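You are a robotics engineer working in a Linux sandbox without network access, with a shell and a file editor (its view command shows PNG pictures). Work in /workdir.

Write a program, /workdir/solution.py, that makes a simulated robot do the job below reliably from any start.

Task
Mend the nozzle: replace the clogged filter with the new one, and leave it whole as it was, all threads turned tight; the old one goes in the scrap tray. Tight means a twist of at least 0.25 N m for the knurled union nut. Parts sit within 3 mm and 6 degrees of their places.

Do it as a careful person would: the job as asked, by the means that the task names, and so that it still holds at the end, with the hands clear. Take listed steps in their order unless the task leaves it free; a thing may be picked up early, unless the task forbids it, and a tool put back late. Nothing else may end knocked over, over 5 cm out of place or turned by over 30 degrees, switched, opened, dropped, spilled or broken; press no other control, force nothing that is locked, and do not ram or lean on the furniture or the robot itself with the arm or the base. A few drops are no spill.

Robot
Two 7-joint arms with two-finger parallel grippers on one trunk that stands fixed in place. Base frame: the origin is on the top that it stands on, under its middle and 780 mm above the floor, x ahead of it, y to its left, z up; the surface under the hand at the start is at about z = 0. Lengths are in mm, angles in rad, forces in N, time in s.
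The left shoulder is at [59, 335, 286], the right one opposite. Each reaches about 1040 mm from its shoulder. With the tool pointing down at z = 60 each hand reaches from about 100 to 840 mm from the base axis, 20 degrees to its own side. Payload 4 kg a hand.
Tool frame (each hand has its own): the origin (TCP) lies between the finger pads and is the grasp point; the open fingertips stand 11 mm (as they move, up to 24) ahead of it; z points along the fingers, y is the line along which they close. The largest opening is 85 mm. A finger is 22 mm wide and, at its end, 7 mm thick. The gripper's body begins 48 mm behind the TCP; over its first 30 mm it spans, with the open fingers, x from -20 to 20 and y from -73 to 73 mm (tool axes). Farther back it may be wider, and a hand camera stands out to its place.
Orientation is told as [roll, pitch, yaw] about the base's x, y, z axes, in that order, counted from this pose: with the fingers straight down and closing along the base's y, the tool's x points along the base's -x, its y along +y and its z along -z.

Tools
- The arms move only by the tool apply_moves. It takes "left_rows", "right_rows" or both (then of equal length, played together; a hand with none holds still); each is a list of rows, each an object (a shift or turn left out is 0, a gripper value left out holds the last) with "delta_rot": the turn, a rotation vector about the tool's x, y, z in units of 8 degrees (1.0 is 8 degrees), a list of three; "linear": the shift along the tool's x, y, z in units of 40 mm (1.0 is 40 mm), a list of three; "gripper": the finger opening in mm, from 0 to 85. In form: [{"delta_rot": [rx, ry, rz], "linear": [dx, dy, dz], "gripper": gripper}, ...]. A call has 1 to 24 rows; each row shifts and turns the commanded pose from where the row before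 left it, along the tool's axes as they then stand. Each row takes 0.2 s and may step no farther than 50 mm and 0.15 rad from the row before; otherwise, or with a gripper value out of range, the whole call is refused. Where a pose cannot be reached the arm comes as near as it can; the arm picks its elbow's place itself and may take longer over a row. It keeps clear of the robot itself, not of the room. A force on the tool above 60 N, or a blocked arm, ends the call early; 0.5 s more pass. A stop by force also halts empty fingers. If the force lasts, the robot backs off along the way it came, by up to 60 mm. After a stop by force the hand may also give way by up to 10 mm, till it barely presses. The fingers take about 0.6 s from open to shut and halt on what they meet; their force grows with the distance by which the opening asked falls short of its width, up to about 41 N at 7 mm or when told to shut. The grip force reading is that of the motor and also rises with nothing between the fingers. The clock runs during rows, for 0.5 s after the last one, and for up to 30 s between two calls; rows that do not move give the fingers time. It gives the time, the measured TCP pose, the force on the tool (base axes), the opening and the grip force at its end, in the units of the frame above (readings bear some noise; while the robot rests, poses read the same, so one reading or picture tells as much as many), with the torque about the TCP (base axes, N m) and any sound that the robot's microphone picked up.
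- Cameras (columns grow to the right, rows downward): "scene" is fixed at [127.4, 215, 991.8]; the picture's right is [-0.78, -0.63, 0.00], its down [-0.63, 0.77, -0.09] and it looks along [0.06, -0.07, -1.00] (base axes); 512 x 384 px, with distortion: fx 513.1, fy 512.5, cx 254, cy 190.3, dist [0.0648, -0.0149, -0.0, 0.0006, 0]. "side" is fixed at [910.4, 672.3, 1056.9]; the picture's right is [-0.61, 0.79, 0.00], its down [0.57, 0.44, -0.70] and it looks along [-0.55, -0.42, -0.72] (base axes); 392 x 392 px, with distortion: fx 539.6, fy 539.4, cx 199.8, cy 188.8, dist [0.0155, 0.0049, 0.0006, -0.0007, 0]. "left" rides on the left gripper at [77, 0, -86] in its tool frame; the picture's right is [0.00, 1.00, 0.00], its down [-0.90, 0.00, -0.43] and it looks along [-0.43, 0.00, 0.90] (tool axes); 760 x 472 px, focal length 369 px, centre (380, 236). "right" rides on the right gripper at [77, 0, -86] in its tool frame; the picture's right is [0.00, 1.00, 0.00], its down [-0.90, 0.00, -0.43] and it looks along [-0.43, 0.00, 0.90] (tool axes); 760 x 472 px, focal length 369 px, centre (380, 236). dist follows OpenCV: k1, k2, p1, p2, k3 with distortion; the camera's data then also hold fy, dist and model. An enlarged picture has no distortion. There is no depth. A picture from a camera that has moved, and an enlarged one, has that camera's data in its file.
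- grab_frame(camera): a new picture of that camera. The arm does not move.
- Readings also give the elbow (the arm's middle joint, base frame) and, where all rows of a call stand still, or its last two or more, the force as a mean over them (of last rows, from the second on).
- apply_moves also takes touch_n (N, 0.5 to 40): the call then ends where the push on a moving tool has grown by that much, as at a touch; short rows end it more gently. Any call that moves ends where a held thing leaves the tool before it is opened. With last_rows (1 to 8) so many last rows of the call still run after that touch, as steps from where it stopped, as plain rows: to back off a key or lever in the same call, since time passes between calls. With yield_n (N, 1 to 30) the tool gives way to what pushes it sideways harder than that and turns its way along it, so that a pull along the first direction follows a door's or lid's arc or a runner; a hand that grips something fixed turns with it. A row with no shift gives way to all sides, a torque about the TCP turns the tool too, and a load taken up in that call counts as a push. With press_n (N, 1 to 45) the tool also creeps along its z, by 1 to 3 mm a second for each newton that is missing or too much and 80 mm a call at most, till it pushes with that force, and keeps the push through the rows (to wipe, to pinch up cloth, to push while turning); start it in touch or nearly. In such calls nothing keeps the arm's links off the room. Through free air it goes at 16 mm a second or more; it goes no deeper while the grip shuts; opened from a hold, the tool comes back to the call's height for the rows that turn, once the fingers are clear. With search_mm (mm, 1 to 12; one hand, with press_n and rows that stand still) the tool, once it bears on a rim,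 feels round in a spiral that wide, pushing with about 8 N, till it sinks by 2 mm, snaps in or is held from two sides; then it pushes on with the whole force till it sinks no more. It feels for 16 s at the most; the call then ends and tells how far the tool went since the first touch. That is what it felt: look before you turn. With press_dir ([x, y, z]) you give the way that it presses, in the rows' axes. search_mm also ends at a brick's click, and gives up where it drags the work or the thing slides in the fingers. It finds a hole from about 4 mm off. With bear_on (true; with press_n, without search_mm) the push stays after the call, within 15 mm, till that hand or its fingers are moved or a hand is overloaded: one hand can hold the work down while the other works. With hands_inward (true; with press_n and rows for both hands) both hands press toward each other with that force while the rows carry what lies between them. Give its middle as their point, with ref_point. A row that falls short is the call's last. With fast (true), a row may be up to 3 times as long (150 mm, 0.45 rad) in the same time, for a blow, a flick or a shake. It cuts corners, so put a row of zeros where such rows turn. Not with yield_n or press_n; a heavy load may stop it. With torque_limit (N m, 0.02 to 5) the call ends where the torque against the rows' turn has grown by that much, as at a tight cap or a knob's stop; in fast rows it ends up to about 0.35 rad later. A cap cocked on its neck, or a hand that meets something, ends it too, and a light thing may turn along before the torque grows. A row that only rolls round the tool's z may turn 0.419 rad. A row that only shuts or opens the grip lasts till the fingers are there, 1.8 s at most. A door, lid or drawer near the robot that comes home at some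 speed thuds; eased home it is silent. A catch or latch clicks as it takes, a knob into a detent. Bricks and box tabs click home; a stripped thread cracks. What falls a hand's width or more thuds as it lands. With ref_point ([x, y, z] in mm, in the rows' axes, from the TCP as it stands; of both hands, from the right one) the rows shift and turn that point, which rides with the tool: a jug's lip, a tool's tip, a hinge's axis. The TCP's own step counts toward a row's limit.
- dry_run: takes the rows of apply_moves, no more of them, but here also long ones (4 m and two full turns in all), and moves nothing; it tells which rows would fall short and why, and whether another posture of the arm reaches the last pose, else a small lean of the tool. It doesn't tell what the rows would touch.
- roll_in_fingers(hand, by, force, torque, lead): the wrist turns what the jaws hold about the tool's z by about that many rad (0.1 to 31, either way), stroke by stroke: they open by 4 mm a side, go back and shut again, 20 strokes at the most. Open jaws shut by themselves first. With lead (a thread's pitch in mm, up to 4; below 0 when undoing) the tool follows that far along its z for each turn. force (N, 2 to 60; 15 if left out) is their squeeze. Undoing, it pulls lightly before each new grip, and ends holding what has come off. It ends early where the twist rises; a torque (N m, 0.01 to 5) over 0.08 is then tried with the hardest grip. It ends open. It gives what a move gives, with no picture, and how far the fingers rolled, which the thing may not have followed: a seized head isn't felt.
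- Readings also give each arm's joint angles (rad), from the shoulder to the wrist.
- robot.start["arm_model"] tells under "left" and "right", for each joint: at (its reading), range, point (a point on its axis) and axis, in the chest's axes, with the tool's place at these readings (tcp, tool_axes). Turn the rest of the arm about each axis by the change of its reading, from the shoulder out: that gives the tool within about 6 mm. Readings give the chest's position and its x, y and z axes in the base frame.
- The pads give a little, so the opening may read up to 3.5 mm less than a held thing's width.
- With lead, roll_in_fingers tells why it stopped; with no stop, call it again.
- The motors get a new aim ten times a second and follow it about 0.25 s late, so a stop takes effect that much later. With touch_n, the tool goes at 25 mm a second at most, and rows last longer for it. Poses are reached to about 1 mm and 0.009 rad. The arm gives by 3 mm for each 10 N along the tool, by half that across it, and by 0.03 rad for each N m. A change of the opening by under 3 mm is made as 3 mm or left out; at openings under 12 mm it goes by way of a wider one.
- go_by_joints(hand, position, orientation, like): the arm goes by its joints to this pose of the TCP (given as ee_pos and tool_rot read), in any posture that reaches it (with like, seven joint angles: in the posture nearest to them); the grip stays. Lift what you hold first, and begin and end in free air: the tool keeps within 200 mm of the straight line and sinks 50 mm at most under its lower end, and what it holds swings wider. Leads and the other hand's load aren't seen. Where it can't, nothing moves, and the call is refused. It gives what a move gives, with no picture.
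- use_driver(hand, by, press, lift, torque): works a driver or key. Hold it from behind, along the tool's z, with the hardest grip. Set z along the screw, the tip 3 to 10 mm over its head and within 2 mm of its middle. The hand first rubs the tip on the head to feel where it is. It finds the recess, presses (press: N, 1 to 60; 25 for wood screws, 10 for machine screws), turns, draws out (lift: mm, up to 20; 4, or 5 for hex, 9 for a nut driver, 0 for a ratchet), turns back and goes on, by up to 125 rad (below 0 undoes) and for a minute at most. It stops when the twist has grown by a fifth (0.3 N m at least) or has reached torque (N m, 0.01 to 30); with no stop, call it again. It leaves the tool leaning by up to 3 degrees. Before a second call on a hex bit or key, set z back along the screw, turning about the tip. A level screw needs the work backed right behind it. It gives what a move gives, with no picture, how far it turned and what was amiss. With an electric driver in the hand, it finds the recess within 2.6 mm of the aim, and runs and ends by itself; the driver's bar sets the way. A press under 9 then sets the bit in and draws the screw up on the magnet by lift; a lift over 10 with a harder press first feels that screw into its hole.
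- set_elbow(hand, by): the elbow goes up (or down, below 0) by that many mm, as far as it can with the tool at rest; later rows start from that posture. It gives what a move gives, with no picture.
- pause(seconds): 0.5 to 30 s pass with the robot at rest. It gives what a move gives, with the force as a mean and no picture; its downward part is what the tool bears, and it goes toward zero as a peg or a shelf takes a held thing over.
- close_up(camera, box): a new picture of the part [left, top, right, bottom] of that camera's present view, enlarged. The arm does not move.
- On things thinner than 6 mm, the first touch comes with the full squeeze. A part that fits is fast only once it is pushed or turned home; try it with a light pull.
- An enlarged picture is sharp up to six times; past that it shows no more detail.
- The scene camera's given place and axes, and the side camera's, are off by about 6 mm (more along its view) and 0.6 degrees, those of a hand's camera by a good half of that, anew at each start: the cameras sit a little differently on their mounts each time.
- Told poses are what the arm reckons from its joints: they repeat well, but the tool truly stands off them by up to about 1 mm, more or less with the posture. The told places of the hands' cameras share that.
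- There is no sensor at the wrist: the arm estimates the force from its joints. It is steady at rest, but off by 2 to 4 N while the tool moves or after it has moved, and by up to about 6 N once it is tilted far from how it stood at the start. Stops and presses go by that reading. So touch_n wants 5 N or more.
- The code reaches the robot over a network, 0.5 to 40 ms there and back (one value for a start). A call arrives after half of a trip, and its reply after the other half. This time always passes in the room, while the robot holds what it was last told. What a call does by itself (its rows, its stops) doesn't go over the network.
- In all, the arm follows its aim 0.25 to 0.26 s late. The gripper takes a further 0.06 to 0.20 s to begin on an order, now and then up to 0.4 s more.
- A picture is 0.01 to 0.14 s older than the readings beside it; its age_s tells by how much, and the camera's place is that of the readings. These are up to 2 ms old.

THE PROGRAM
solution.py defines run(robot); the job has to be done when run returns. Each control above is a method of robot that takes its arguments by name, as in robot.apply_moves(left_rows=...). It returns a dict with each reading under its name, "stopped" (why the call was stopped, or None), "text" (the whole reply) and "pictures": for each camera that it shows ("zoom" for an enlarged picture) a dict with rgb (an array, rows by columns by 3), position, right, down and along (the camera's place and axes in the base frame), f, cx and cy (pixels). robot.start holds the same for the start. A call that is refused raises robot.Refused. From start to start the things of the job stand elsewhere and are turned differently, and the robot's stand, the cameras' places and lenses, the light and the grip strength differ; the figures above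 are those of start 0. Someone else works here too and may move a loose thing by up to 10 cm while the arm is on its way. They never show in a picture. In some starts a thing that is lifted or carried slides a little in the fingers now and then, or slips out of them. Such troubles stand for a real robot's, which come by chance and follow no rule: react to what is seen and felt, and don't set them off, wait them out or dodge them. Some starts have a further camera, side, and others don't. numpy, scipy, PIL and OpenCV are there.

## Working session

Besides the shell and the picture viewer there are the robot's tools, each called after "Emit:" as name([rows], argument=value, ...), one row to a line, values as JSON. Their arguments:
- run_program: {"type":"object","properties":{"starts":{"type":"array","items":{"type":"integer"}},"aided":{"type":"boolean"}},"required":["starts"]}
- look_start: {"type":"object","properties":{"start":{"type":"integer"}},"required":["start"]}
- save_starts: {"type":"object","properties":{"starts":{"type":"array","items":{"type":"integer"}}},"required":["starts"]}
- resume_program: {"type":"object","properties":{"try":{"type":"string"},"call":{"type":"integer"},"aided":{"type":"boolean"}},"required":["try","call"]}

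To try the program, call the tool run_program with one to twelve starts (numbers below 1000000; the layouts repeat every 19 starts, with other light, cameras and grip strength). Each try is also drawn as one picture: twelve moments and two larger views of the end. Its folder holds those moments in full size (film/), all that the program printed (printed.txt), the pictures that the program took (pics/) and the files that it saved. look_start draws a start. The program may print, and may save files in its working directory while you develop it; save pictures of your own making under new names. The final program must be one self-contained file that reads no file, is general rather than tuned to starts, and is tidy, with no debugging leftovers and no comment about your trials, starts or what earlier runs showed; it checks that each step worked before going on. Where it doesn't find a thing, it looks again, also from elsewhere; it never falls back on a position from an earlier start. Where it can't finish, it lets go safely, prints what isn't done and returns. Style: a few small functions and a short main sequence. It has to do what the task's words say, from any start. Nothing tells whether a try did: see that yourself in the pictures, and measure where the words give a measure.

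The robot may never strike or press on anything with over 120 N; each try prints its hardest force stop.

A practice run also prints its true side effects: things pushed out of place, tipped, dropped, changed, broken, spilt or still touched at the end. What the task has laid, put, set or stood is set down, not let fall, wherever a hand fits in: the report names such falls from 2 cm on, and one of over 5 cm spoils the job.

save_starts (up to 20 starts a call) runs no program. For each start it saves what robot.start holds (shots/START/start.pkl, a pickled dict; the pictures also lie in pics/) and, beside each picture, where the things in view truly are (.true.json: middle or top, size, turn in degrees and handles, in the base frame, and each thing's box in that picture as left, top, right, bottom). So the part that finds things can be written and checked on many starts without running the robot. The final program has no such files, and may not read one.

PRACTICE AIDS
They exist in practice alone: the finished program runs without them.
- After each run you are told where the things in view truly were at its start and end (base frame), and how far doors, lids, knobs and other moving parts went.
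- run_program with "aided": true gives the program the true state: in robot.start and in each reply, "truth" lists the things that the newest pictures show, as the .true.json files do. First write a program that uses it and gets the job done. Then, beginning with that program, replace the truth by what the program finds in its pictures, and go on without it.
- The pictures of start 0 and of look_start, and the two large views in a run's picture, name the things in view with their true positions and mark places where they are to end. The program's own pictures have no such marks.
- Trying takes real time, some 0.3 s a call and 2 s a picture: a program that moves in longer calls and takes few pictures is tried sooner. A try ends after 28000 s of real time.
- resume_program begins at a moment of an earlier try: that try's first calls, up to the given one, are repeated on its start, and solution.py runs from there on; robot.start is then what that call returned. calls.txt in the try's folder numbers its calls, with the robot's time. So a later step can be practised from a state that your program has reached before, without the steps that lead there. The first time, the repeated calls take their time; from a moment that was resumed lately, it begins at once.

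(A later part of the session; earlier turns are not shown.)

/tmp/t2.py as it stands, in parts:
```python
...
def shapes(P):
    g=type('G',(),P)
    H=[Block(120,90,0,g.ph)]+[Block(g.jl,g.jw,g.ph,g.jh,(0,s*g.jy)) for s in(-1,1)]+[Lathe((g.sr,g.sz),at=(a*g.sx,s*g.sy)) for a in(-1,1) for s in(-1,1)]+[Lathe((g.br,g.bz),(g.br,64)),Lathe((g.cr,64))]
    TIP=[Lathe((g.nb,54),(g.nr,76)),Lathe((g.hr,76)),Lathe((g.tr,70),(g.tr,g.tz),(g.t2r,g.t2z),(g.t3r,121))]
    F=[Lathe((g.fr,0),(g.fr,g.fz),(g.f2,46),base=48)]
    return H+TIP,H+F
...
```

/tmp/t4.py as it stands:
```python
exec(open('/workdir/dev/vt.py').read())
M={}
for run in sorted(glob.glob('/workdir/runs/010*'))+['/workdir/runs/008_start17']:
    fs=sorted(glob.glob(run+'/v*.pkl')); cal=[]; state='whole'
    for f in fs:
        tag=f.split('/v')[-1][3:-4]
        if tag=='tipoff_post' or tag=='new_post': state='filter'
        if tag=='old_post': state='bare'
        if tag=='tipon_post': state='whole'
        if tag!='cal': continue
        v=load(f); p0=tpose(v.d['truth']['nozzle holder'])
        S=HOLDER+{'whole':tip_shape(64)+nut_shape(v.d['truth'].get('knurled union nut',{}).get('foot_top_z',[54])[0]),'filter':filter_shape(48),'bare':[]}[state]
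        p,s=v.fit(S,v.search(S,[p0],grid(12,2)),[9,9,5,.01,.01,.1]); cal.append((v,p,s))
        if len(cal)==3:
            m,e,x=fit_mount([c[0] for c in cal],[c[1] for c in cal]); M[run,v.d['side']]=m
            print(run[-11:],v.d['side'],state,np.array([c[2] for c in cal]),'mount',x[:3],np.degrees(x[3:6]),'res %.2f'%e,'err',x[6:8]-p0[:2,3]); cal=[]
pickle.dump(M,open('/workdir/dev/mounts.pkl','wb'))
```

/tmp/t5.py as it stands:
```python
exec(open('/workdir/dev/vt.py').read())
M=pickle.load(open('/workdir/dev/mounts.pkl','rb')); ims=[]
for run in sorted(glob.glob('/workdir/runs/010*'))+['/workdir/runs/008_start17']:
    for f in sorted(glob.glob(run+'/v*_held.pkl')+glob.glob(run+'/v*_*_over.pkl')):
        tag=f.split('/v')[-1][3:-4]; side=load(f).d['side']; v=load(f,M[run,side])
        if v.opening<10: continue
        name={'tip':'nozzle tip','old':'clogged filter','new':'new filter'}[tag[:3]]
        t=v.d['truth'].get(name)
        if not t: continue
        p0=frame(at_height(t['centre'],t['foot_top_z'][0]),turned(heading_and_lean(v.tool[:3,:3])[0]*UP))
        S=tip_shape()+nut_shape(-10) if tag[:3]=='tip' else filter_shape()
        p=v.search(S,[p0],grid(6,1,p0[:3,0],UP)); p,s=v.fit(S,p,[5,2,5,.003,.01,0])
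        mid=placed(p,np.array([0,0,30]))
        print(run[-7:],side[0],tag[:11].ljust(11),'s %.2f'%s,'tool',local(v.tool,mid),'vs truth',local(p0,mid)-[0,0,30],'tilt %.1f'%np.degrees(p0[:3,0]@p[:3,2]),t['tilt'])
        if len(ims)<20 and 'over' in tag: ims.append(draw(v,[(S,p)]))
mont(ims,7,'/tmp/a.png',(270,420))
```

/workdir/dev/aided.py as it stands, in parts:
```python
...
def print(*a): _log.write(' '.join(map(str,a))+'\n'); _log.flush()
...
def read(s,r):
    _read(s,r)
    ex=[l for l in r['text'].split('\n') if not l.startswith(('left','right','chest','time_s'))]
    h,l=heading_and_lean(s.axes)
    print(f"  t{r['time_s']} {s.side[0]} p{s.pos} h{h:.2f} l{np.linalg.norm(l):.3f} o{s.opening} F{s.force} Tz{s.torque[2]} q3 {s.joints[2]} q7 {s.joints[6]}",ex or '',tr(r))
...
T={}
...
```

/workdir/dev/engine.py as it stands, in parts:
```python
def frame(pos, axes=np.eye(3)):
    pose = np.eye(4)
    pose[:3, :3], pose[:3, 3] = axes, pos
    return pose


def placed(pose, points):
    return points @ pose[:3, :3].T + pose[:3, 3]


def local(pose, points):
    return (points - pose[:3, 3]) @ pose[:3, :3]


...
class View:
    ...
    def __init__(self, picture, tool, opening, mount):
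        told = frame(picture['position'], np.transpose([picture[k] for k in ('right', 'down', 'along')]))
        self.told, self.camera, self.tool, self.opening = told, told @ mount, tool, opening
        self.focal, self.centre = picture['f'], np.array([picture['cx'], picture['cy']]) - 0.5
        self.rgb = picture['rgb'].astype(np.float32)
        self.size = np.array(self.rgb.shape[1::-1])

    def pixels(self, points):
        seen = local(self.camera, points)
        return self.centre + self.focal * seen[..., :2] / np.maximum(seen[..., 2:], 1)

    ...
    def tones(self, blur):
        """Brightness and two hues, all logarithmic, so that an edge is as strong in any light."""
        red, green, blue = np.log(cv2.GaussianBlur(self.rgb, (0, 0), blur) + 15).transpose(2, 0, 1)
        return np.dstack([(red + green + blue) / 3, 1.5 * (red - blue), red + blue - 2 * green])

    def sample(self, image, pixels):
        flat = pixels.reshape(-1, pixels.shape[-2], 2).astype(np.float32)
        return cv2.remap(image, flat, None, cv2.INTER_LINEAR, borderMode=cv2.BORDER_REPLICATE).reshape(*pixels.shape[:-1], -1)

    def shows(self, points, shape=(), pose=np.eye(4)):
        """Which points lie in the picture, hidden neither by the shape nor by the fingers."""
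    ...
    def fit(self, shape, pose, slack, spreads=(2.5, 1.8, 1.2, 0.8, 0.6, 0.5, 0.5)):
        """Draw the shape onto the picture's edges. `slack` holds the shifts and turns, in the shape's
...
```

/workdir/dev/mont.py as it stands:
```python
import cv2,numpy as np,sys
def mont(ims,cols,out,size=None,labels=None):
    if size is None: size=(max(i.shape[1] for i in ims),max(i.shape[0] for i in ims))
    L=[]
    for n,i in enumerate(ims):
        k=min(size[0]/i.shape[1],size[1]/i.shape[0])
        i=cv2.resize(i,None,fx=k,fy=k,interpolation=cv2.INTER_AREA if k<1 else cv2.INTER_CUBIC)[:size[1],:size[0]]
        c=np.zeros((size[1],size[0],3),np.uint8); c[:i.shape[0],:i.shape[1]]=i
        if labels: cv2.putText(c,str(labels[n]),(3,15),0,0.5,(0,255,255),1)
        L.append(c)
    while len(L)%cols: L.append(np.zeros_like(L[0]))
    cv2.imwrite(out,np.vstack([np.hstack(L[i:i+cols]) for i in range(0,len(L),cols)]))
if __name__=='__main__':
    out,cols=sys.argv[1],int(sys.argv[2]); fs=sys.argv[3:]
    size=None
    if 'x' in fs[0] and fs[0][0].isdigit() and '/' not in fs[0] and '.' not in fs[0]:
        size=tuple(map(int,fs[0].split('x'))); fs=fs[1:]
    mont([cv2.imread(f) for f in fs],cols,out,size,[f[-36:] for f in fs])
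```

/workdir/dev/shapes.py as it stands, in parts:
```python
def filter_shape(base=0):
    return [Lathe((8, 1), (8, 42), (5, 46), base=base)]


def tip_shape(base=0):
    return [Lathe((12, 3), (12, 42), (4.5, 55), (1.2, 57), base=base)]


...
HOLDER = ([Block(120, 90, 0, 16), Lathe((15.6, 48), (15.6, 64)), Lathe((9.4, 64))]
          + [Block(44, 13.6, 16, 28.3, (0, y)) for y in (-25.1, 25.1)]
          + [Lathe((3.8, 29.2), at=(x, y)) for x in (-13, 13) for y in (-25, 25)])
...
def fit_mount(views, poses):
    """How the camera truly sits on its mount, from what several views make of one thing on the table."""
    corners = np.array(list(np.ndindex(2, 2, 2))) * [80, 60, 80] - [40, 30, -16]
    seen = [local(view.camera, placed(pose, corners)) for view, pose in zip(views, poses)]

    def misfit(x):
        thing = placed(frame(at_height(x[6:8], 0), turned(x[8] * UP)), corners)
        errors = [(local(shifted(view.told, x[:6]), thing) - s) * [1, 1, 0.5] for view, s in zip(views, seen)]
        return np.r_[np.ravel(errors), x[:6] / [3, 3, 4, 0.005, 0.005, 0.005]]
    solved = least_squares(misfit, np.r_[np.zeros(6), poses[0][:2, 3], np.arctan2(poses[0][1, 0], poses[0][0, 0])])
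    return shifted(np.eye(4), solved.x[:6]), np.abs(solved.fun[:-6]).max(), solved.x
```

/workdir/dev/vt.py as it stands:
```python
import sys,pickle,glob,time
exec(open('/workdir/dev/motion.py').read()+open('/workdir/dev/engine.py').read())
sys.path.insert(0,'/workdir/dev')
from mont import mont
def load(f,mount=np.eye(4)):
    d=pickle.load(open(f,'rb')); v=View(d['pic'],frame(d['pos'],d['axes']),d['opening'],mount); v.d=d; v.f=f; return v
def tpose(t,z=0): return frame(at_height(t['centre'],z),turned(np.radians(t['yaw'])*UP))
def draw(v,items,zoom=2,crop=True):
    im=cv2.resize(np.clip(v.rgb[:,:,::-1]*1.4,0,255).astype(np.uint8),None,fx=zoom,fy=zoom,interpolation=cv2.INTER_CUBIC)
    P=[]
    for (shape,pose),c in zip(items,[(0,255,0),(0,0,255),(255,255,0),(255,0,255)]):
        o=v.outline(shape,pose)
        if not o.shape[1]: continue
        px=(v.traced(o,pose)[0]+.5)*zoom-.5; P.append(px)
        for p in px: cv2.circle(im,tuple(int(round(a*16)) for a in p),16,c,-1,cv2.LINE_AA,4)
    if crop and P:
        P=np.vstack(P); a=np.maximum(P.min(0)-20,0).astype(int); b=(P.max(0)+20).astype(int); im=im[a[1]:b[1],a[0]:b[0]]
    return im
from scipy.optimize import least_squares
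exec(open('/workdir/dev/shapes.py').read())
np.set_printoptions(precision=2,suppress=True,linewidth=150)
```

```bash
cd /workdir && python3 - <<'E'
import re
s=open('dev/engine.py').read()
s=s.replace("""        told = frame(picture['position'], np.transpose([picture[k] for k in ('right', 'down', 'along')]))
        self.told, self.camera, self.tool, self.opening = told, told @ mount, tool, opening
""","""        self.camera, self.tool, self.opening = tool @ mount, tool, opening
""")
open('dev/engine.py','w').write(s)
s=open('dev/shapes.py').read().replace('view.told','view.camera'); open('dev/shapes.py','w').write(s)
s=open('dev/vt.py').read().replace("d['opening'],mount)","d['opening'],NOM@mount)").replace("def load","NOM=frame([77,0,-86],Rotation.from_euler('xyz',[-25.5,0,90],degrees=True).as_matrix())\ndef load"); open('dev/vt.py','w').write(s)
E
sed -i 's/\[5,2,5,.003,.01,0\]/[5,1,5,.01,.1,0]/' /tmp/t5.py; python3 /tmp/t4.py; python3 /tmp/t5.py
```

```text
/010_start1 right whole [0.79 0.76 0.78] mount [ 0.01  0.77 -0.84] [0.22 0.03 0.01] res 0.42 err [0.12 0.16]
/010_start1 left filter [0.81 0.84 0.78] mount [-1.52 -1.42 -0.75] [ 0.38 -0.06 -0.01] res 0.64 err [ 0.15 -0.09]
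010_start10 left whole [0.76 0.8  0.76] mount [-0.35  0.73  0.41] [ 0.26 -0.16 -0.07] res 0.45 err [0.24 0.  ]
010_start12 left whole [0.85 0.83 0.81] mount [ 2.04  0.56 -2.14] [0.35 0.13 0.04] res 0.71 err [-0.58  1.  ]
010_start13 left whole [0.8  0.84 0.85] mount [-2.62  3.82  2.  ] [ 0.38 -0.11 -0.02] res 0.63 err [-0.13  0.62]
010_start14 right whole [0.82 0.81 0.84] mount [ 2.4   4.34 -3.07] [0.17 0.12 0.02] res 0.40 err [-0.28  0.17]
/010_start2 left whole [0.81 0.76 0.79] mount [-4.9  -0.08  0.09] [ 0.05 -0.3  -0.08] res 0.42 err [-0.07 -0.08]
/010_start2 right bare [0.83 0.8  0.79] mount [-0.65  2.19  0.55] [ 0.11 -0.03 -0.  ] res 0.32 err [ 0.06 -0.28]
/010_start3 right whole [0.8  0.81 0.84] mount [-0.16  1.76 -0.03] [0.15 0.17 0.08] res 0.33 err [-0.74 -0.07]
/010_start8 left whole [0.8  0.8  0.79] mount [-2.66  0.85 -7.31] [-0.13 -0.29 -0.1 ] res 0.31 err [-0.07 -0.34]
008_start17 left whole [0.73 0.79 0.71] mount [0.95 1.35 2.18] [ 0.19 -0.21 -0.11] res 0.52 err [ 0.02 -0.47]
_start1 r tipoff_held s 0.68 tool [-0.11 -0.07 16.46] vs truth [ 0.06 -0.24  0.04] tilt 0.0 0
_start1 r tipoff_over s 0.69 tool [-0.24 -0.1  16.68] vs truth [ 0.36  0.   -0.28] tilt -0.2 0
_start1 l old_held    s 0.87 tool [-0.05 -0.16 16.59] vs truth [-1.3   0.66 -0.91] tilt 0.0 0
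_start1 l old_over    s 0.93 tool [-0.12 -0.1  16.61] vs truth [-0.54  0.05 -1.23] tilt 0.2 0
_start1 l new_held    s 0.56 tool [ 2.26 -0.04 41.31] vs truth [-1.91 -0.46  4.71] tilt -1.1 1
_start1 l new_held    s 0.89 tool [ 0.85 -0.18 16.35] vs truth [0.25 0.76 0.16] tilt 0.6 0
_start1 l new_over    s 0.88 tool [ 0.59 -0.15 16.75] vs truth [-0.06  0.65 -0.61] tilt -0.2 0
_start1 r tipon_held  s 0.67 tool [-0.61  0.03 17.66] vs truth [-0.06 -0.45 -0.36] tilt -0.1 0
_start1 r tipon_over  s 0.68 tool [-0.66  0.14 17.71] vs truth [ 0.45  0.3  -0.71] tilt -0.0 0
start10 l tipoff_held s 0.73 tool [ 0.07  0.   17.48] vs truth [ 0.01  0.04 -0.42] tilt -0.2 0
start10 l tipoff_over s 0.70 tool [-0.47  0.02 17.84] vs truth [-0.61  0.98 -0.64] tilt 0.2 0
start10 l old_held    s 0.85 tool [-1.22 -0.28 16.51] vs truth [-0.48  0.61 -2.51] tilt -0.3 0
start10 l old_over    s 0.85 tool [-1.7  -0.28 16.95] vs truth [-1.18  0.79 -2.05] tilt -0.0 0
start10 l new_held    s 0.86 tool [ 0.56 -0.35 13.84] vs truth [0.75 0.67 0.17] tilt 0.5 0
start10 l new_over    s 0.86 tool [-0.15 -0.3  14.94] vs truth [ 0.43  0.68 -0.64] tilt 0.1 0
start10 l tipon_held  s 0.75 tool [ 1.28 -0.48 18.81] vs truth [ 0.11  0.22 -0.85] tilt -0.1 0
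start10 l tipon_over  s 0.74 tool [ 1.25 -0.45 18.93] vs truth [ 0.48  0.88 -0.06] tilt -0.7 0
start12 l tipoff_held s 0.73 tool [ 0.34 -0.19 16.45] vs truth [-0.38  1.01 -0.65] tilt 1.1 1
start12 l tipoff_over s 0.49 tool [-1.13  0.98 19.93] vs truth [-1.56  0.62 -4.42] tilt 0.6 1
start13 l tipoff_held s 0.77 tool [ 1.33  0.41 16.15] vs truth [ 1.45 -0.36 -0.25] tilt -0.0 0
start13 l tipoff_over s 0.77 tool [ 0.72  0.07 16.58] vs truth [ 0.49 -0.22 -0.98] tilt 0.4 0
start14 r tipoff_held s 0.78 tool [ 0.36 -0.11 16.06] vs truth [-0.28 -0.08  0.14] tilt 0.7 0
start14 r tipoff_over s 0.79 tool [ 0.14 -0.   16.41] vs truth [-0.67  0.38 -1.31] tilt 0.6 0
_start2 l tipoff_held s 0.73 tool [ 0.26 -0.24 15.16] vs truth [-0.19  0.19 -0.17] tilt -0.3 0
_start2 l tipoff_over s 0.75 tool [ 0.12 -0.19 15.39] vs truth [-0.11 -0.08  0.51] tilt -0.8 0
_start2 l old_held    s 0.90 tool [-0.12 -0.25 14.68] vs truth [-1.15  0.82 -0.68] tilt -0.0 0
_start2 l old_over    s 0.91 tool [-0.08 -0.27 14.46] vs truth [-0.79  0.59 -0.66] tilt 0.6 1
_start2 r new_held    s 0.83 tool [-0.2   0.1  13.82] vs truth [ 0.01  0.21 -0.12] tilt 0.2 0
_start2 r new_over    s 0.89 tool [-0.46 -0.08 14.25] vs truth [-0.16  0.21 -0.15] tilt 0.3 0
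_start2 l tipon_held  s 0.74 tool [-1.12 -0.42 16.9 ] vs truth [-0.86  0.75  0.1 ] tilt 0.4 0
_start2 l tipon_over  s 0.72 tool [-0.99 -0.4  16.67] vs truth [-0.99  0.4   0.23] tilt 0.4 0
_start3 r tipoff_held s 0.75 tool [-0.59  0.13 16.24] vs truth [-0.32  0.23 -0.64] tilt 0.2 0
_start3 r tipoff_over s 0.74 tool [-0.81  0.1  16.49] vs truth [-0.54 -0.34 -0.78] tilt 0.3 0
_start3 r old_held    s 0.86 tool [-0.7   0.28 17.14] vs truth [-0.77 -0.5  -1.11] tilt 0.0 0
_start3 r old_over    s 0.86 tool [-1.48  0.29 18.06] vs truth [-1.15 -0.04 -2.14] tilt 0.6 0
_start3 r new_held    s 0.82 tool [-1.09  0.22 16.29] vs truth [-0.6   0.57 -0.24] tilt -0.1 0
_start3 r new_over    s 0.86 tool [-1.05  0.37 16.19] vs truth [ 0.32 -0.17 -0.34] tilt -0.1 0
_start3 r tipon_held  s 0.74 tool [-0.17  0.45 17.8 ] vs truth [ 0.04 -0.34  0.3 ] tilt -0.6 0
_start3 r tipon_over  s 0.74 tool [ 0.1   0.47 17.43] vs truth [ 0.58 -0.   -0.13] tilt -0.3 0
_start8 l tipoff_held s 0.72 tool [-0.65 -0.53 17.14] vs truth [-1.33  0.18 -0.94] tilt -0.2 0
_start8 l tipoff_over s 0.69 tool [-0.85 -0.28 17.3 ] vs truth [-1.44  0.68 -1.4 ] tilt -0.1 0
start17 l tipoff_held s 0.72 tool [ 1.08 -0.82 17.03] vs truth [0.88 0.39 0.14] tilt 0.1 0
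start17 l tipoff_over s 0.69 tool [ 0.5  -0.61 17.35] vs truth [-0.66  0.59  0.22] tilt 0.5 0
start17 l old_held    s 0.88 tool [-0.9  -0.48 17.66] vs truth [-1.84  0.71 -2.03] tilt 0.2 0
start17 l old_over    s 0.88 tool [-0.68 -0.48 17.07] vs truth [-1.03  0.67 -0.79] tilt 0.9 0
start17 l new_held    s 0.81 tool [ 0.33 -0.47 16.48] vs truth [-0.87  0.51 -0.28] tilt 0.7 0
start17 l new_over    s 0.80 tool [ 0.52 -0.5  16.36] vs truth [-0.1   0.06 -0.12] tilt 0.4 0
start17 l tipon_held  s 0.67 tool [ 0.18 -0.72 18.59] vs truth [ 1.11 -0.01  0.05] tilt -0.2 0
start17 l tipon_over  s 0.72 tool [-0.06 -0.67 19.08] vs truth [0.59 0.11 0.01] tilt -0.7 0
```

```bash
cd /workdir && for r in runs/008_start17 runs/010_start*; do echo == $r; grep -n -B7 -m1 '^LOST' $r/log.txt | cut -c1-230 | sed 's/q3.*q7 [-0-9.]*//' | grep -v LOST; done; grep -c '^LOST' runs/0*/log.txt; tail -n 5 runs/010_start1/calls.txt; cat runs/010_start1/printed.txt | tail
```

```text
== runs/008_start17
== runs/010_start1
119-  t161.4 l p[251.  410.5  49.6] h0.27 l0.178 o38.1 F[-0.5 -2.   0.8] Tz0.01   
120-  t162.5 l p[250.8 410.4  49.3] h0.27 l0.171 o15.9 F[ 0.1 -1.8  0.5] Tz0.0   
121-  t163.8 l p[250.3 410.2  63.8] h0.27 l0.171 o15.9 F[ 1.1 -1.3 -0.7] Tz-0.16   new [247, 410, 42] y-103 t0
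122-  t164.7 l p[251.  410.   79.8] h0.27 l0.171 o15.9 F[ 0.9 -0.7 -0.8] Tz-0.11   new [248, 409, 27] y-103 t2
123-  PIC new_held new [248, 410, 27] y-103 t1
124-  t165.3 l p[251.  410.2  92.4] h0.27 l0.169 o0.0 F[ 0.4 -0.2 -1.1] Tz-0.06  ['stopped in row 1 (left hand): the held thing left the tool; the commanded pose is now the measured one'] new [248, 410, 27] y-103 t
125-  PIC new_over 
== runs/010_start10
82-  t118.3 l p[297.2 432.9 127.5] h1.57 l0.002 o38.0 F[ 1.2 -0.9  1.4] Tz0.02   
83-  t119.0 l p[297.1 432.  127.7] h1.57 l0.000 o38.0 F[ 1.  -0.1  2. ] Tz-0.02   
84-  t120.9 l p[296.7 431.6  92.9] h1.57 l0.002 o38.3 F[ 0.4 -0.2  2.2] Tz0.12   
85-  t122.1 l p[296.8 431.6  92.9] h1.57 l0.002 o15.9 F[ 0.9 -0.1  1.7] Tz0.09   
86-  t123.2 l p[296.8 431.7 106.6] h1.57 l0.002 o15.9 F[ 0.2  0.2 -0.4] Tz-0.08   old [297, 432, 85] y-68 t0
87-  t124.2 l p[296.7 431.4 122.7] h1.57 l0.002 o0.0 F[-0.2  0.1 -1.1] Tz-0.15  ['stopped in row 2 (left hand): the held thing left the tool; the commanded pose is now the measured one'] old [298, 432, 71] y-68 
88-  PIC old_held 
== runs/010_start12
71-  t110.3 l p[206.6 -67.6 145. ] h0.26 l0.002 o46.4 F[ 0.8 -1.  -1.1] Tz-0.06   
72-  t111.0 l p[205.8 -66.7 143.9] h0.26 l0.000 o46.4 F[ 0.6 -1.8 -0.7] Tz-0.04   
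73-  t112.9 l p[205.6 -67.  108.6] h0.26 l0.000 o46.4 F[-0.1 -0.2 -0.3] Tz0.11   
74-  t114.1 l p[205.6 -66.9 108.7] h0.27 l0.002 o24.0 F[ 0.  -1.2 -0.4] Tz0.09   tip [206, -68, 93] y-136 t0
75-  t115.2 l p[206.2 -67.1 122.9] h0.27 l0.000 o24.0 F[ 0.6 -3.  -5.2] Tz-0.18   tip [206, -68, 107] y-136 t0; nut [206, -68, 79] y5 t0
76-  t116.2 l p[205.4 -66.9 159.5] h0.27 l0.002 o0.0 F[-0.6 -1.8 -1.8] Tz-0.28  ['stopped in row 3 (left hand): the held thing left the tool; the commanded pose is now the measured one'] tip [206, -68, 93] y-136
77-  PIC tipoff_held 
== runs/010_start13
== runs/010_start14
== runs/010_start2
== runs/010_start3
== runs/010_start8
runs/004_start0/log.txt:0
runs/005_start0/log.txt:0
runs/006_start0/log.txt:0
runs/007_start0/log.txt:0
runs/008_start14/log.txt:0
runs/008_start17/log.txt:0
runs/009_start17/log.txt:0
runs/010_start1/log.txt:2
runs/010_start10/log.txt:2
runs/010_start12/log.txt:2
runs/010_start13/log.txt:0
runs/010_start14/log.txt:0
runs/010_start2/log.txt:0
runs/010_start3/log.txt:0
runs/010_start8/log.txt:0
189 293.4 s apply_moves
190 294.5 s apply_moves
191 296.2 s apply_moves
192 296.2 s close_up
193 296.2 s grab_frame
```

```bash
cd /workdir && for r in runs/008_start17 runs/010_start{1,2,3,10}; do echo == $r; grep -v -e PIC -e DRY $r/log.txt | tail -n 26 | head -n 24 | awk '/STROKE/{printf "\n[%s %s] ", substr($2,1,5), $3; next} {s=$0; match(s,/h-?[0-9.]+ /); h=substr(s,RSTART,RLENGTH); match(s,/ o[0-9.]+/); o=substr(s,RSTART+1,RLENGTH-1); match(s,/Tz-?[0-9.]+/); t=substr(s,RSTART,RLENGTH); n=""; if (match(s,/nut \[[^]]*\] y-?[0-9]+/)) {n=substr(s,RSTART,RLENGTH); sub(/.*y/,"n",n)}; k=""; if (match(s,/holder \[[^]]*\] y-?[0-9]+/)) {k=substr(s,RSTART,RLENGTH); sub(/.*y/,"H",k)}; printf "%s%s %s %s%s| ", h,o,t,n,k}'; echo; done; grep -h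 -m1 'STROKE.*stop' runs/010_start1/log.txt; grep -h 'STROKE ' runs/010_start1/log.txt | tail -n 1
```

```text
== runs/008_start17
h1.49 o58.3 Tz0.05 | h1.49 o58.3 Tz0.12 | h1.49 o45.2 Tz0.2 | h-1.02 o44.5 Tz0.17 n-14| 
[20.0 None] h-1.02 o58.0 Tz0.14 | h1.49 o58.0 Tz0.24 | h1.49 o45.2 Tz0.02 | h-0.82 o45.2 Tz0.26 n-147| h-1.01 o45.2 Tz-0.01 n-159| 
[22.5 None] h-1.01 o57.6 Tz0.02 | h1.49 o57.6 Tz0.25 | h1.49 o57.6 Tz0.12 | h1.49 o46.0 Tz0.08 n-158| h-0.82 o46.0 Tz0.2 n69| h-1.01 o46.0 Tz0.12 n58| 
[25.0 None] h-1.01 o58.3 Tz0.26 | h1.49 o58.3 Tz0.1 | h1.49 o58.3 Tz0.05 | h1.49 o46.0 Tz0.02 | h0.86 o44.5 Tz0.1 n34| 
[27.5 stopped] 
== runs/010_start1
h-3.03 o44.8 Tz-0.04 | h-0.75 o44.3 Tz0.03 n3| 
[20.0 None] h-0.75 o58.1 Tz0.06 | h-3.03 o58.1 Tz0.0 | h-3.03 o45.9 Tz0.08 | h-0.75 o45.9 Tz0.16 n133| 
[24.0 None] h-0.75 o58.3 Tz0.07 | h-3.03 o58.3 Tz0.01 | h-3.03 o45.6 Tz0.05 | h1.72 o44.3 Tz-0.19 n53| 
[28.0 stopped] h1.70 o44.3 Tz0.62 | h1.64 o44.8 Tz0.67 n51H-74| h1.59 o45.1 Tz0.63 n50H-75| h1.54 o45.6 Tz0.37 | h1.49 o45.6 Tz0.52 | h1.44 o45.9 Tz0.56 | h1.39 o45.9 Tz0.4 n49| h1.33 o45.9 Tz0.28 | h1.28 o45.6 Tz0.32 | h1.24 o45.6 Tz0.15 | h1.23 o58.1 Tz0.12 | 
== runs/010_start2
h0.85 o46.1 Tz-0.17 n-165| h3.13 o46.1 Tz-0.2 n-34| 
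[20.0 None] h3.13 o58.3 Tz-0.15 | h0.86 o58.3 Tz-0.15 | h0.85 o45.6 Tz-0.22 | h3.13 o45.6 Tz-0.05 n98| 
[24.0 None] h3.14 o58.1 Tz-0.08 | h0.85 o58.1 Tz-0.12 | h0.85 o45.1 Tz-0.14 | h-0.56 o44.9 Tz-0.29 n14| 
[28.0 stopped] h-0.59 o44.9 Tz0.42 | h-0.64 o45.1 Tz0.23 | h-0.69 o45.6 Tz0.05 | h-0.74 o46.1 Tz0.3 | h-0.79 o46.1 Tz0.25 n13| h-0.85 o46.1 Tz0.26 | h-0.90 o45.6 Tz0.26 | h-0.95 o45.6 Tz0.22 | h-1.01 o45.1 Tz-0.12 | h-1.06 o44.4 Tz-0.24 | h-1.06 o58.1 Tz-0.16 | 
== runs/010_start3
h-2.97 o44.9 Tz0.02 | h-0.68 o44.5 Tz0.04 n-53| 
[20.0 None] h-0.68 o58.1 Tz0.06 | h-2.96 o58.1 Tz-0.08 | h-2.97 o46.0 Tz-0.15 n-54| h-0.69 o46.0 Tz-0.06 n77| 
[24.0 None] h-0.69 o58.5 Tz-0.07 n76| h-2.97 o58.5 Tz-0.04 | h-2.97 o45.6 Tz-0.13 | h1.91 o44.5 Tz-0.29 n5| 
[28.0 stopped] h1.88 o44.5 Tz0.49 n3| h1.84 o44.5 Tz0.69 n0| h1.80 o44.5 Tz0.72 n-2| h1.74 o44.5 Tz0.46 n-4H-116| h1.69 o44.9 Tz0.31 n-6H-117| h1.64 o45.2 Tz0.49 n-7H-118| h1.60 o45.2 Tz0.64 n-8H-119| h1.54 o45.6 Tz0.46 | h1.49 o46.0 Tz0.52 | h1.43 o46.0 Tz0.43 | h1.42 o58.5 Tz0.0 | 
== runs/010_start10
h2.40 o46.1 Tz0.03 | h-1.60 o46.1 Tz0.14 n-66| 
[20.0 None] h-1.60 o58.3 Tz0.09 | h2.41 o58.3 Tz-0.11 | h2.40 o45.5 Tz-0.15 | h-1.60 o45.5 Tz0.08 n66| 
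[24.0 None] h-1.60 o58.0 Tz0.04 | h2.41 o58.0 Tz0.01 | h2.41 o44.7 Tz0.07 n65H-67| h0.46 o44.7 Tz0.04 n-16H-68| 
[28.0 stopped] h0.43 o45.2 Tz0.53 n-17| h0.38 o45.2 Tz0.45 H-69| h0.33 o45.5 Tz0.25 n-18| h0.28 o46.1 Tz0.09 | h0.22 o46.1 Tz0.19 | h0.17 o46.1 Tz0.22 | h0.12 o45.5 Tz0.14 | h0.07 o45.5 Tz0.16 | h0.02 o45.2 Tz-0.01 | h-0.03 o44.4 Tz-0.16 | h-0.03 o58.0 Tz-0.07 | 
STROKE 28.0 stopped in row 17 (right hand): the torque grew by the amount asked; the commanded pose is now the measured one
STROKE 28.0 stopped in row 17 (right hand): the torque grew by the amount asked; the commanded pose is now the measured one
```

```bash
cd /workdir && cat > /tmp/t7.py <<'E'
exec(open('/workdir/dev/vt.py').read())
M=pickle.load(open('/workdir/dev/mounts.pkl','rb'))
X,Y=np.meshgrid(np.arange(90,460,2.),np.arange(-230,780,2.),indexing='ij')
R={}
for f in sorted(glob.glob('/workdir/runs/0*/v01_over.pkl')):
    v=load(f); T=v.tones(1.); P=np.dstack([X,Y,X*0]); ok=v.shows(P[::5,::5].reshape(-1,3))
    m=v.sample(T,v.pixels(P)); tab=np.median(m[::5,::5].reshape(-1,3)[ok],0); R.setdefault('table',[]).append(tab)
    for k,z,pts in [('nozzle holder',16,[(45,30),(-45,30),(45,-30),(-45,-30),(50,0),(-50,0)]),('filter stand',14,[(22,17),(-22,17),(22,-17),(-22,-17)]),('orange tray',14,[(30,15),(-30,15),(30,-15),(-30,-15),(0,0)]),('batch card',0,[(0,0),(30,0),(-30,0),(0,25)]),('reject bin',60,[(0,0),(30,0),(-30,0),(0,25)])]:
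        if k in v.d['truth']:
            p=placed(tpose(v.d['truth'][k]),np.array([[*q,z] for q in pts],float)); R.setdefault(k,[]).append(np.median(v.sample(T,v.pixels(p)),0)-tab)
for k,a in R.items(): a=np.array(a); print(k.ljust(14),len(a),a.mean(0),a.min(0),a.max(0))
# presence and tone of parts
for run in sorted(glob.glob('/workdir/runs/010*'))+['/workdir/runs/008_start17']:
    out=[]
    for f in sorted(glob.glob(run+'/v*_pre.pkl')+glob.glob(run+'/v*_post.pkl')+glob.glob(run+'/v1*_cal.pkl')):
        tag=f.split('/v')[-1][3:-4]; v=load(f,M[run,load(f).d['side']]); T=v.d['truth']
        if tag not in('old_pre','new_post','cal','nut_pre','nut_post'): continue
        p,s=v.fit(HOLDER,tpose(T['nozzle holder']),[9,9,.5,.003,.003,.1])
        sc=[v.fit(S,p,[.5,.5,.3,0,0,0],(1,.6,.5))[1] for S in(filter_shape(48),tip_shape(64))]
        out.append('%s %.2f f%.2f t%.2f'%(tag,s,*sc))
    print(run[-7:],' | '.join(out))
E
python3 /tmp/t7.py
```

```text
table          10 [ 4.35  0.49 -0.04] [ 4.24  0.37 -0.08] [ 4.46  0.64 -0.01]
nozzle holder  10 [-0.14 -0.57  0.09] [-0.27 -0.58  0.08] [-0.03 -0.54  0.1 ]
_start1 nut_pre 0.59 f0.12 t0.68 | nut_post 0.59 f0.07 t0.59 | cal 0.79 f0.67 t0.08 | cal 0.81 f0.72 t0.06 | cal 0.77 f0.70 t0.11 | old_pre 0.82 f0.74 t0.07 | new_post 0.79 f0.79 t0.10 | nut_pre 0.55 f0.07 t0.57 | nut_post 0.60 f0.09 t0.47
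start10 nut_pre 0.63 f0.18 t0.66 | nut_post 0.56 f0.11 t0.59 | old_pre 0.81 f0.70 t0.16 | old_pre 0.81 f0.69 t0.14 | new_post 0.80 f0.69 t0.13 | nut_pre 0.62 f0.11 t0.61 | nut_post 0.60 f0.17 t0.65
start12 nut_pre 0.63 f0.14 t0.74 | nut_post 0.64 f0.13 t0.65
start13 nut_pre 0.62 f0.10 t0.76 | nut_post 0.58 f0.11 t0.67
start14 nut_pre 0.60 f0.27 t0.77 | nut_post 0.59 f0.23 t0.72
_start2 nut_pre 0.59 f0.15 t0.69 | nut_post 0.63 f0.15 t0.56 | old_pre 0.76 f0.74 t0.15 | cal 0.83 f0.27 t0.09 | cal 0.80 f0.27 t0.08 | cal 0.79 f0.26 t0.07 | new_post 0.79 f0.72 t0.09 | nut_pre 0.60 f0.15 t0.61 | nut_post 0.60 f0.23 t0.70
_start3 nut_pre 0.60 f0.20 t0.73 | nut_post 0.58 f0.11 t0.63 | old_pre 0.84 f0.78 t0.17 | new_post 0.83 f0.79 t0.15 | nut_pre 0.60 f0.14 t0.47 | nut_post 0.61 f0.16 t0.58
_start8 nut_pre 0.60 f0.26 t0.72 | nut_post 0.60 f0.24 t0.69
start17 nut_pre 0.54 f0.08 t0.63 | nut_post 0.56 f0.08 t0.62 | old_pre 0.77 f0.72 t0.08 | new_post 0.76 f0.75 t0.07 | nut_pre 0.55 f0.07 t0.53 | nut_post 0.53 f0.11 t0.51
```

```bash
cd /workdir && cat >> dev/vt.py <<'E'
import json
def start_truth(s):
    out={}
    for f in glob.glob(f'/workdir/shots/{s}/pics/*.true.json'):
        d=json.load(open(f))
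        for t in (d if isinstance(d,list) else d.get('things',d)): out[t['name']]=t
    return out
E
cat > /tmp/t7.py <<'E'
exec(open('/workdir/dev/vt.py').read())
X,Y=np.meshgrid(np.arange(90,460,2.),np.arange(-230,780,2.),indexing='ij')
R={}
for f in sorted(glob.glob('/workdir/runs/0*/v01_over.pkl')):
    v=load(f); T=v.tones(1.); P=np.dstack([X,Y,X*0]); ok=v.shows(P[::5,::5].reshape(-1,3))
    tr={}
    for g in sorted(glob.glob(f[:-12]+'v*.pkl'))[::-1]: tr.update(pickle.load(open(g,'rb'))['truth'])
    tr.update(start_truth(f.split('start')[1].split('/')[0]))
    m=v.sample(T,v.pixels(P)); tab=np.median(m[::5,::5].reshape(-1,3)[ok],0); R.setdefault('table',[]).append(tab)
    for k,z,pts in [('new filter',14,[(22,17),(-22,17),(22,-17),(-22,-17)]),('scrap tray',14,[(30,15),(-30,15),(30,-15),(-30,-15),(0,0)]),('batch card',0,[(0,0),(30,0),(-30,0),(0,25)]),('reject bin',60,[(0,0),(30,0),(-30,0),(0,25)])]:
        if k in tr:
            tr[k].setdefault('centre',tr[k].get('top'))
            p=placed(tpose(tr[k]),np.array([[*q,z] for q in pts],float)); R.setdefault(k,[]).append(np.median(v.sample(T,v.pixels(p)),0)-tab)
print(list(v.d['truth']))
for k,a in R.items(): a=np.array(a); print(k.ljust(14),len(a),a.mean(0),a.min(0),a.max(0))
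E
python3 /tmp/t7.py
```

```text
['nozzle holder', 'new filter', 'nozzle tip', 'knurled union nut', 'scrap tray', 'near nipper jaw', 'far nipper jaw']
table          10 [ 4.35  0.49 -0.04] [ 4.24  0.37 -0.08] [ 4.46  0.64 -0.01]
new filter     10 [ 0.76 -0.28  0.  ] [ 0.31 -0.3  -0.02] [ 0.87 -0.18  0.01]
scrap tray     10 [0.11 1.35 0.17] [-0.05  1.23  0.1 ] [0.28 1.67 0.23]
batch card     10 [ 0.8  -0.3   0.01] [ 0.75 -0.32  0.  ] [ 0.84 -0.28  0.02]
reject bin     7 [-0.82  0.45  0.32] [-1.2  -0.78 -1.03] [-0.42  1.24  0.87]
```

```bash
cd /workdir && cat > /tmp/t8.py <<'E'
exec(open('/workdir/dev/vt.py').read())
for s in range(19):
    T=start_truth(s); out=[]
    c=lambda t: np.array(t.get('centre',t.get('top')))
    for k in('nozzle tip','scrap tray','new filter'):
        if k not in T: continue
        best=[]
        for n,t in T.items():
            top=t.get('foot_top_z',[0,t.get('top_z',0)])[1]
            if top>65 and 'size' in t and not any(w in n for w in('nozzle','filter','nut')):
                d=np.maximum(abs(local(tpose(t),c(T[k]))[:2])-np.array(t['size'][:2])/2,0); best.append((int(np.linalg.norm(d)),n[:14],int(top)))
        out.append((c(T[k])[:2].astype(int).tolist(),min(best) if best else None))
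    print(s,out)
E
python3 /tmp/t8.py; python3 dev/mont.py /tmp/a.png 3 640x480 $(for s in 0 2 4 5 9 11; do ls shots/$s/pics/*side.png shots/$s/pics/*scene.png 2>/dev/null | tail -n 1; done)
```

```text
0 [([198, 192], None), ([355, 282], None), ([218, 335], None)]
1 [([253, 266], None), ([353, 422], None), ([248, 410], None)]
2 [([222, -28], None), ([310, 141], None), ([189, 188], None)]
3 [([209, 241], None), ([344, 358], None), ([215, 418], None)]
4 [([193, 190], None), ([335, 286], None), ([215, 355], None)]
5 [([242, 254], None), ([347, 408], None), ([211, 400], None)]
6 [([257, 264], None), ([310, 520], None), ([183, 550], None)]
7 [([234, 23], None), ([353, 178], None), ([246, 237], None)]
8 [([137, -31], None), ([302, 158], None), ([182, 131], None)]
9 [([158, 19], None), ([357, 164], None), ([242, 191], None)]
10 [([297, 432], None), ([357, 597], None), ([211, 628], None)]
11 [([308, 1], None), ([317, 166], None), ([209, 185], None)]
12 [([206, -67], None), ([292, 168], None), ([195, 187], None)]
13 [([319, 304], None), ([374, 480], None), ([263, 479], None)]
14 [([188, 295], None), ([334, 368], None), ([229, 422], None)]
15 [([236, 326], None), ([300, 488], None), ([172, 546], None)]
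16 [([311, 33], None), ([293, 177], None), ([202, 180], None)]
17 [([240, 375], None), ([331, 530], None), ([213, 514], None)]
18 [([183, 210], None), ([300, 367], None), ([198, 342], None)]
```

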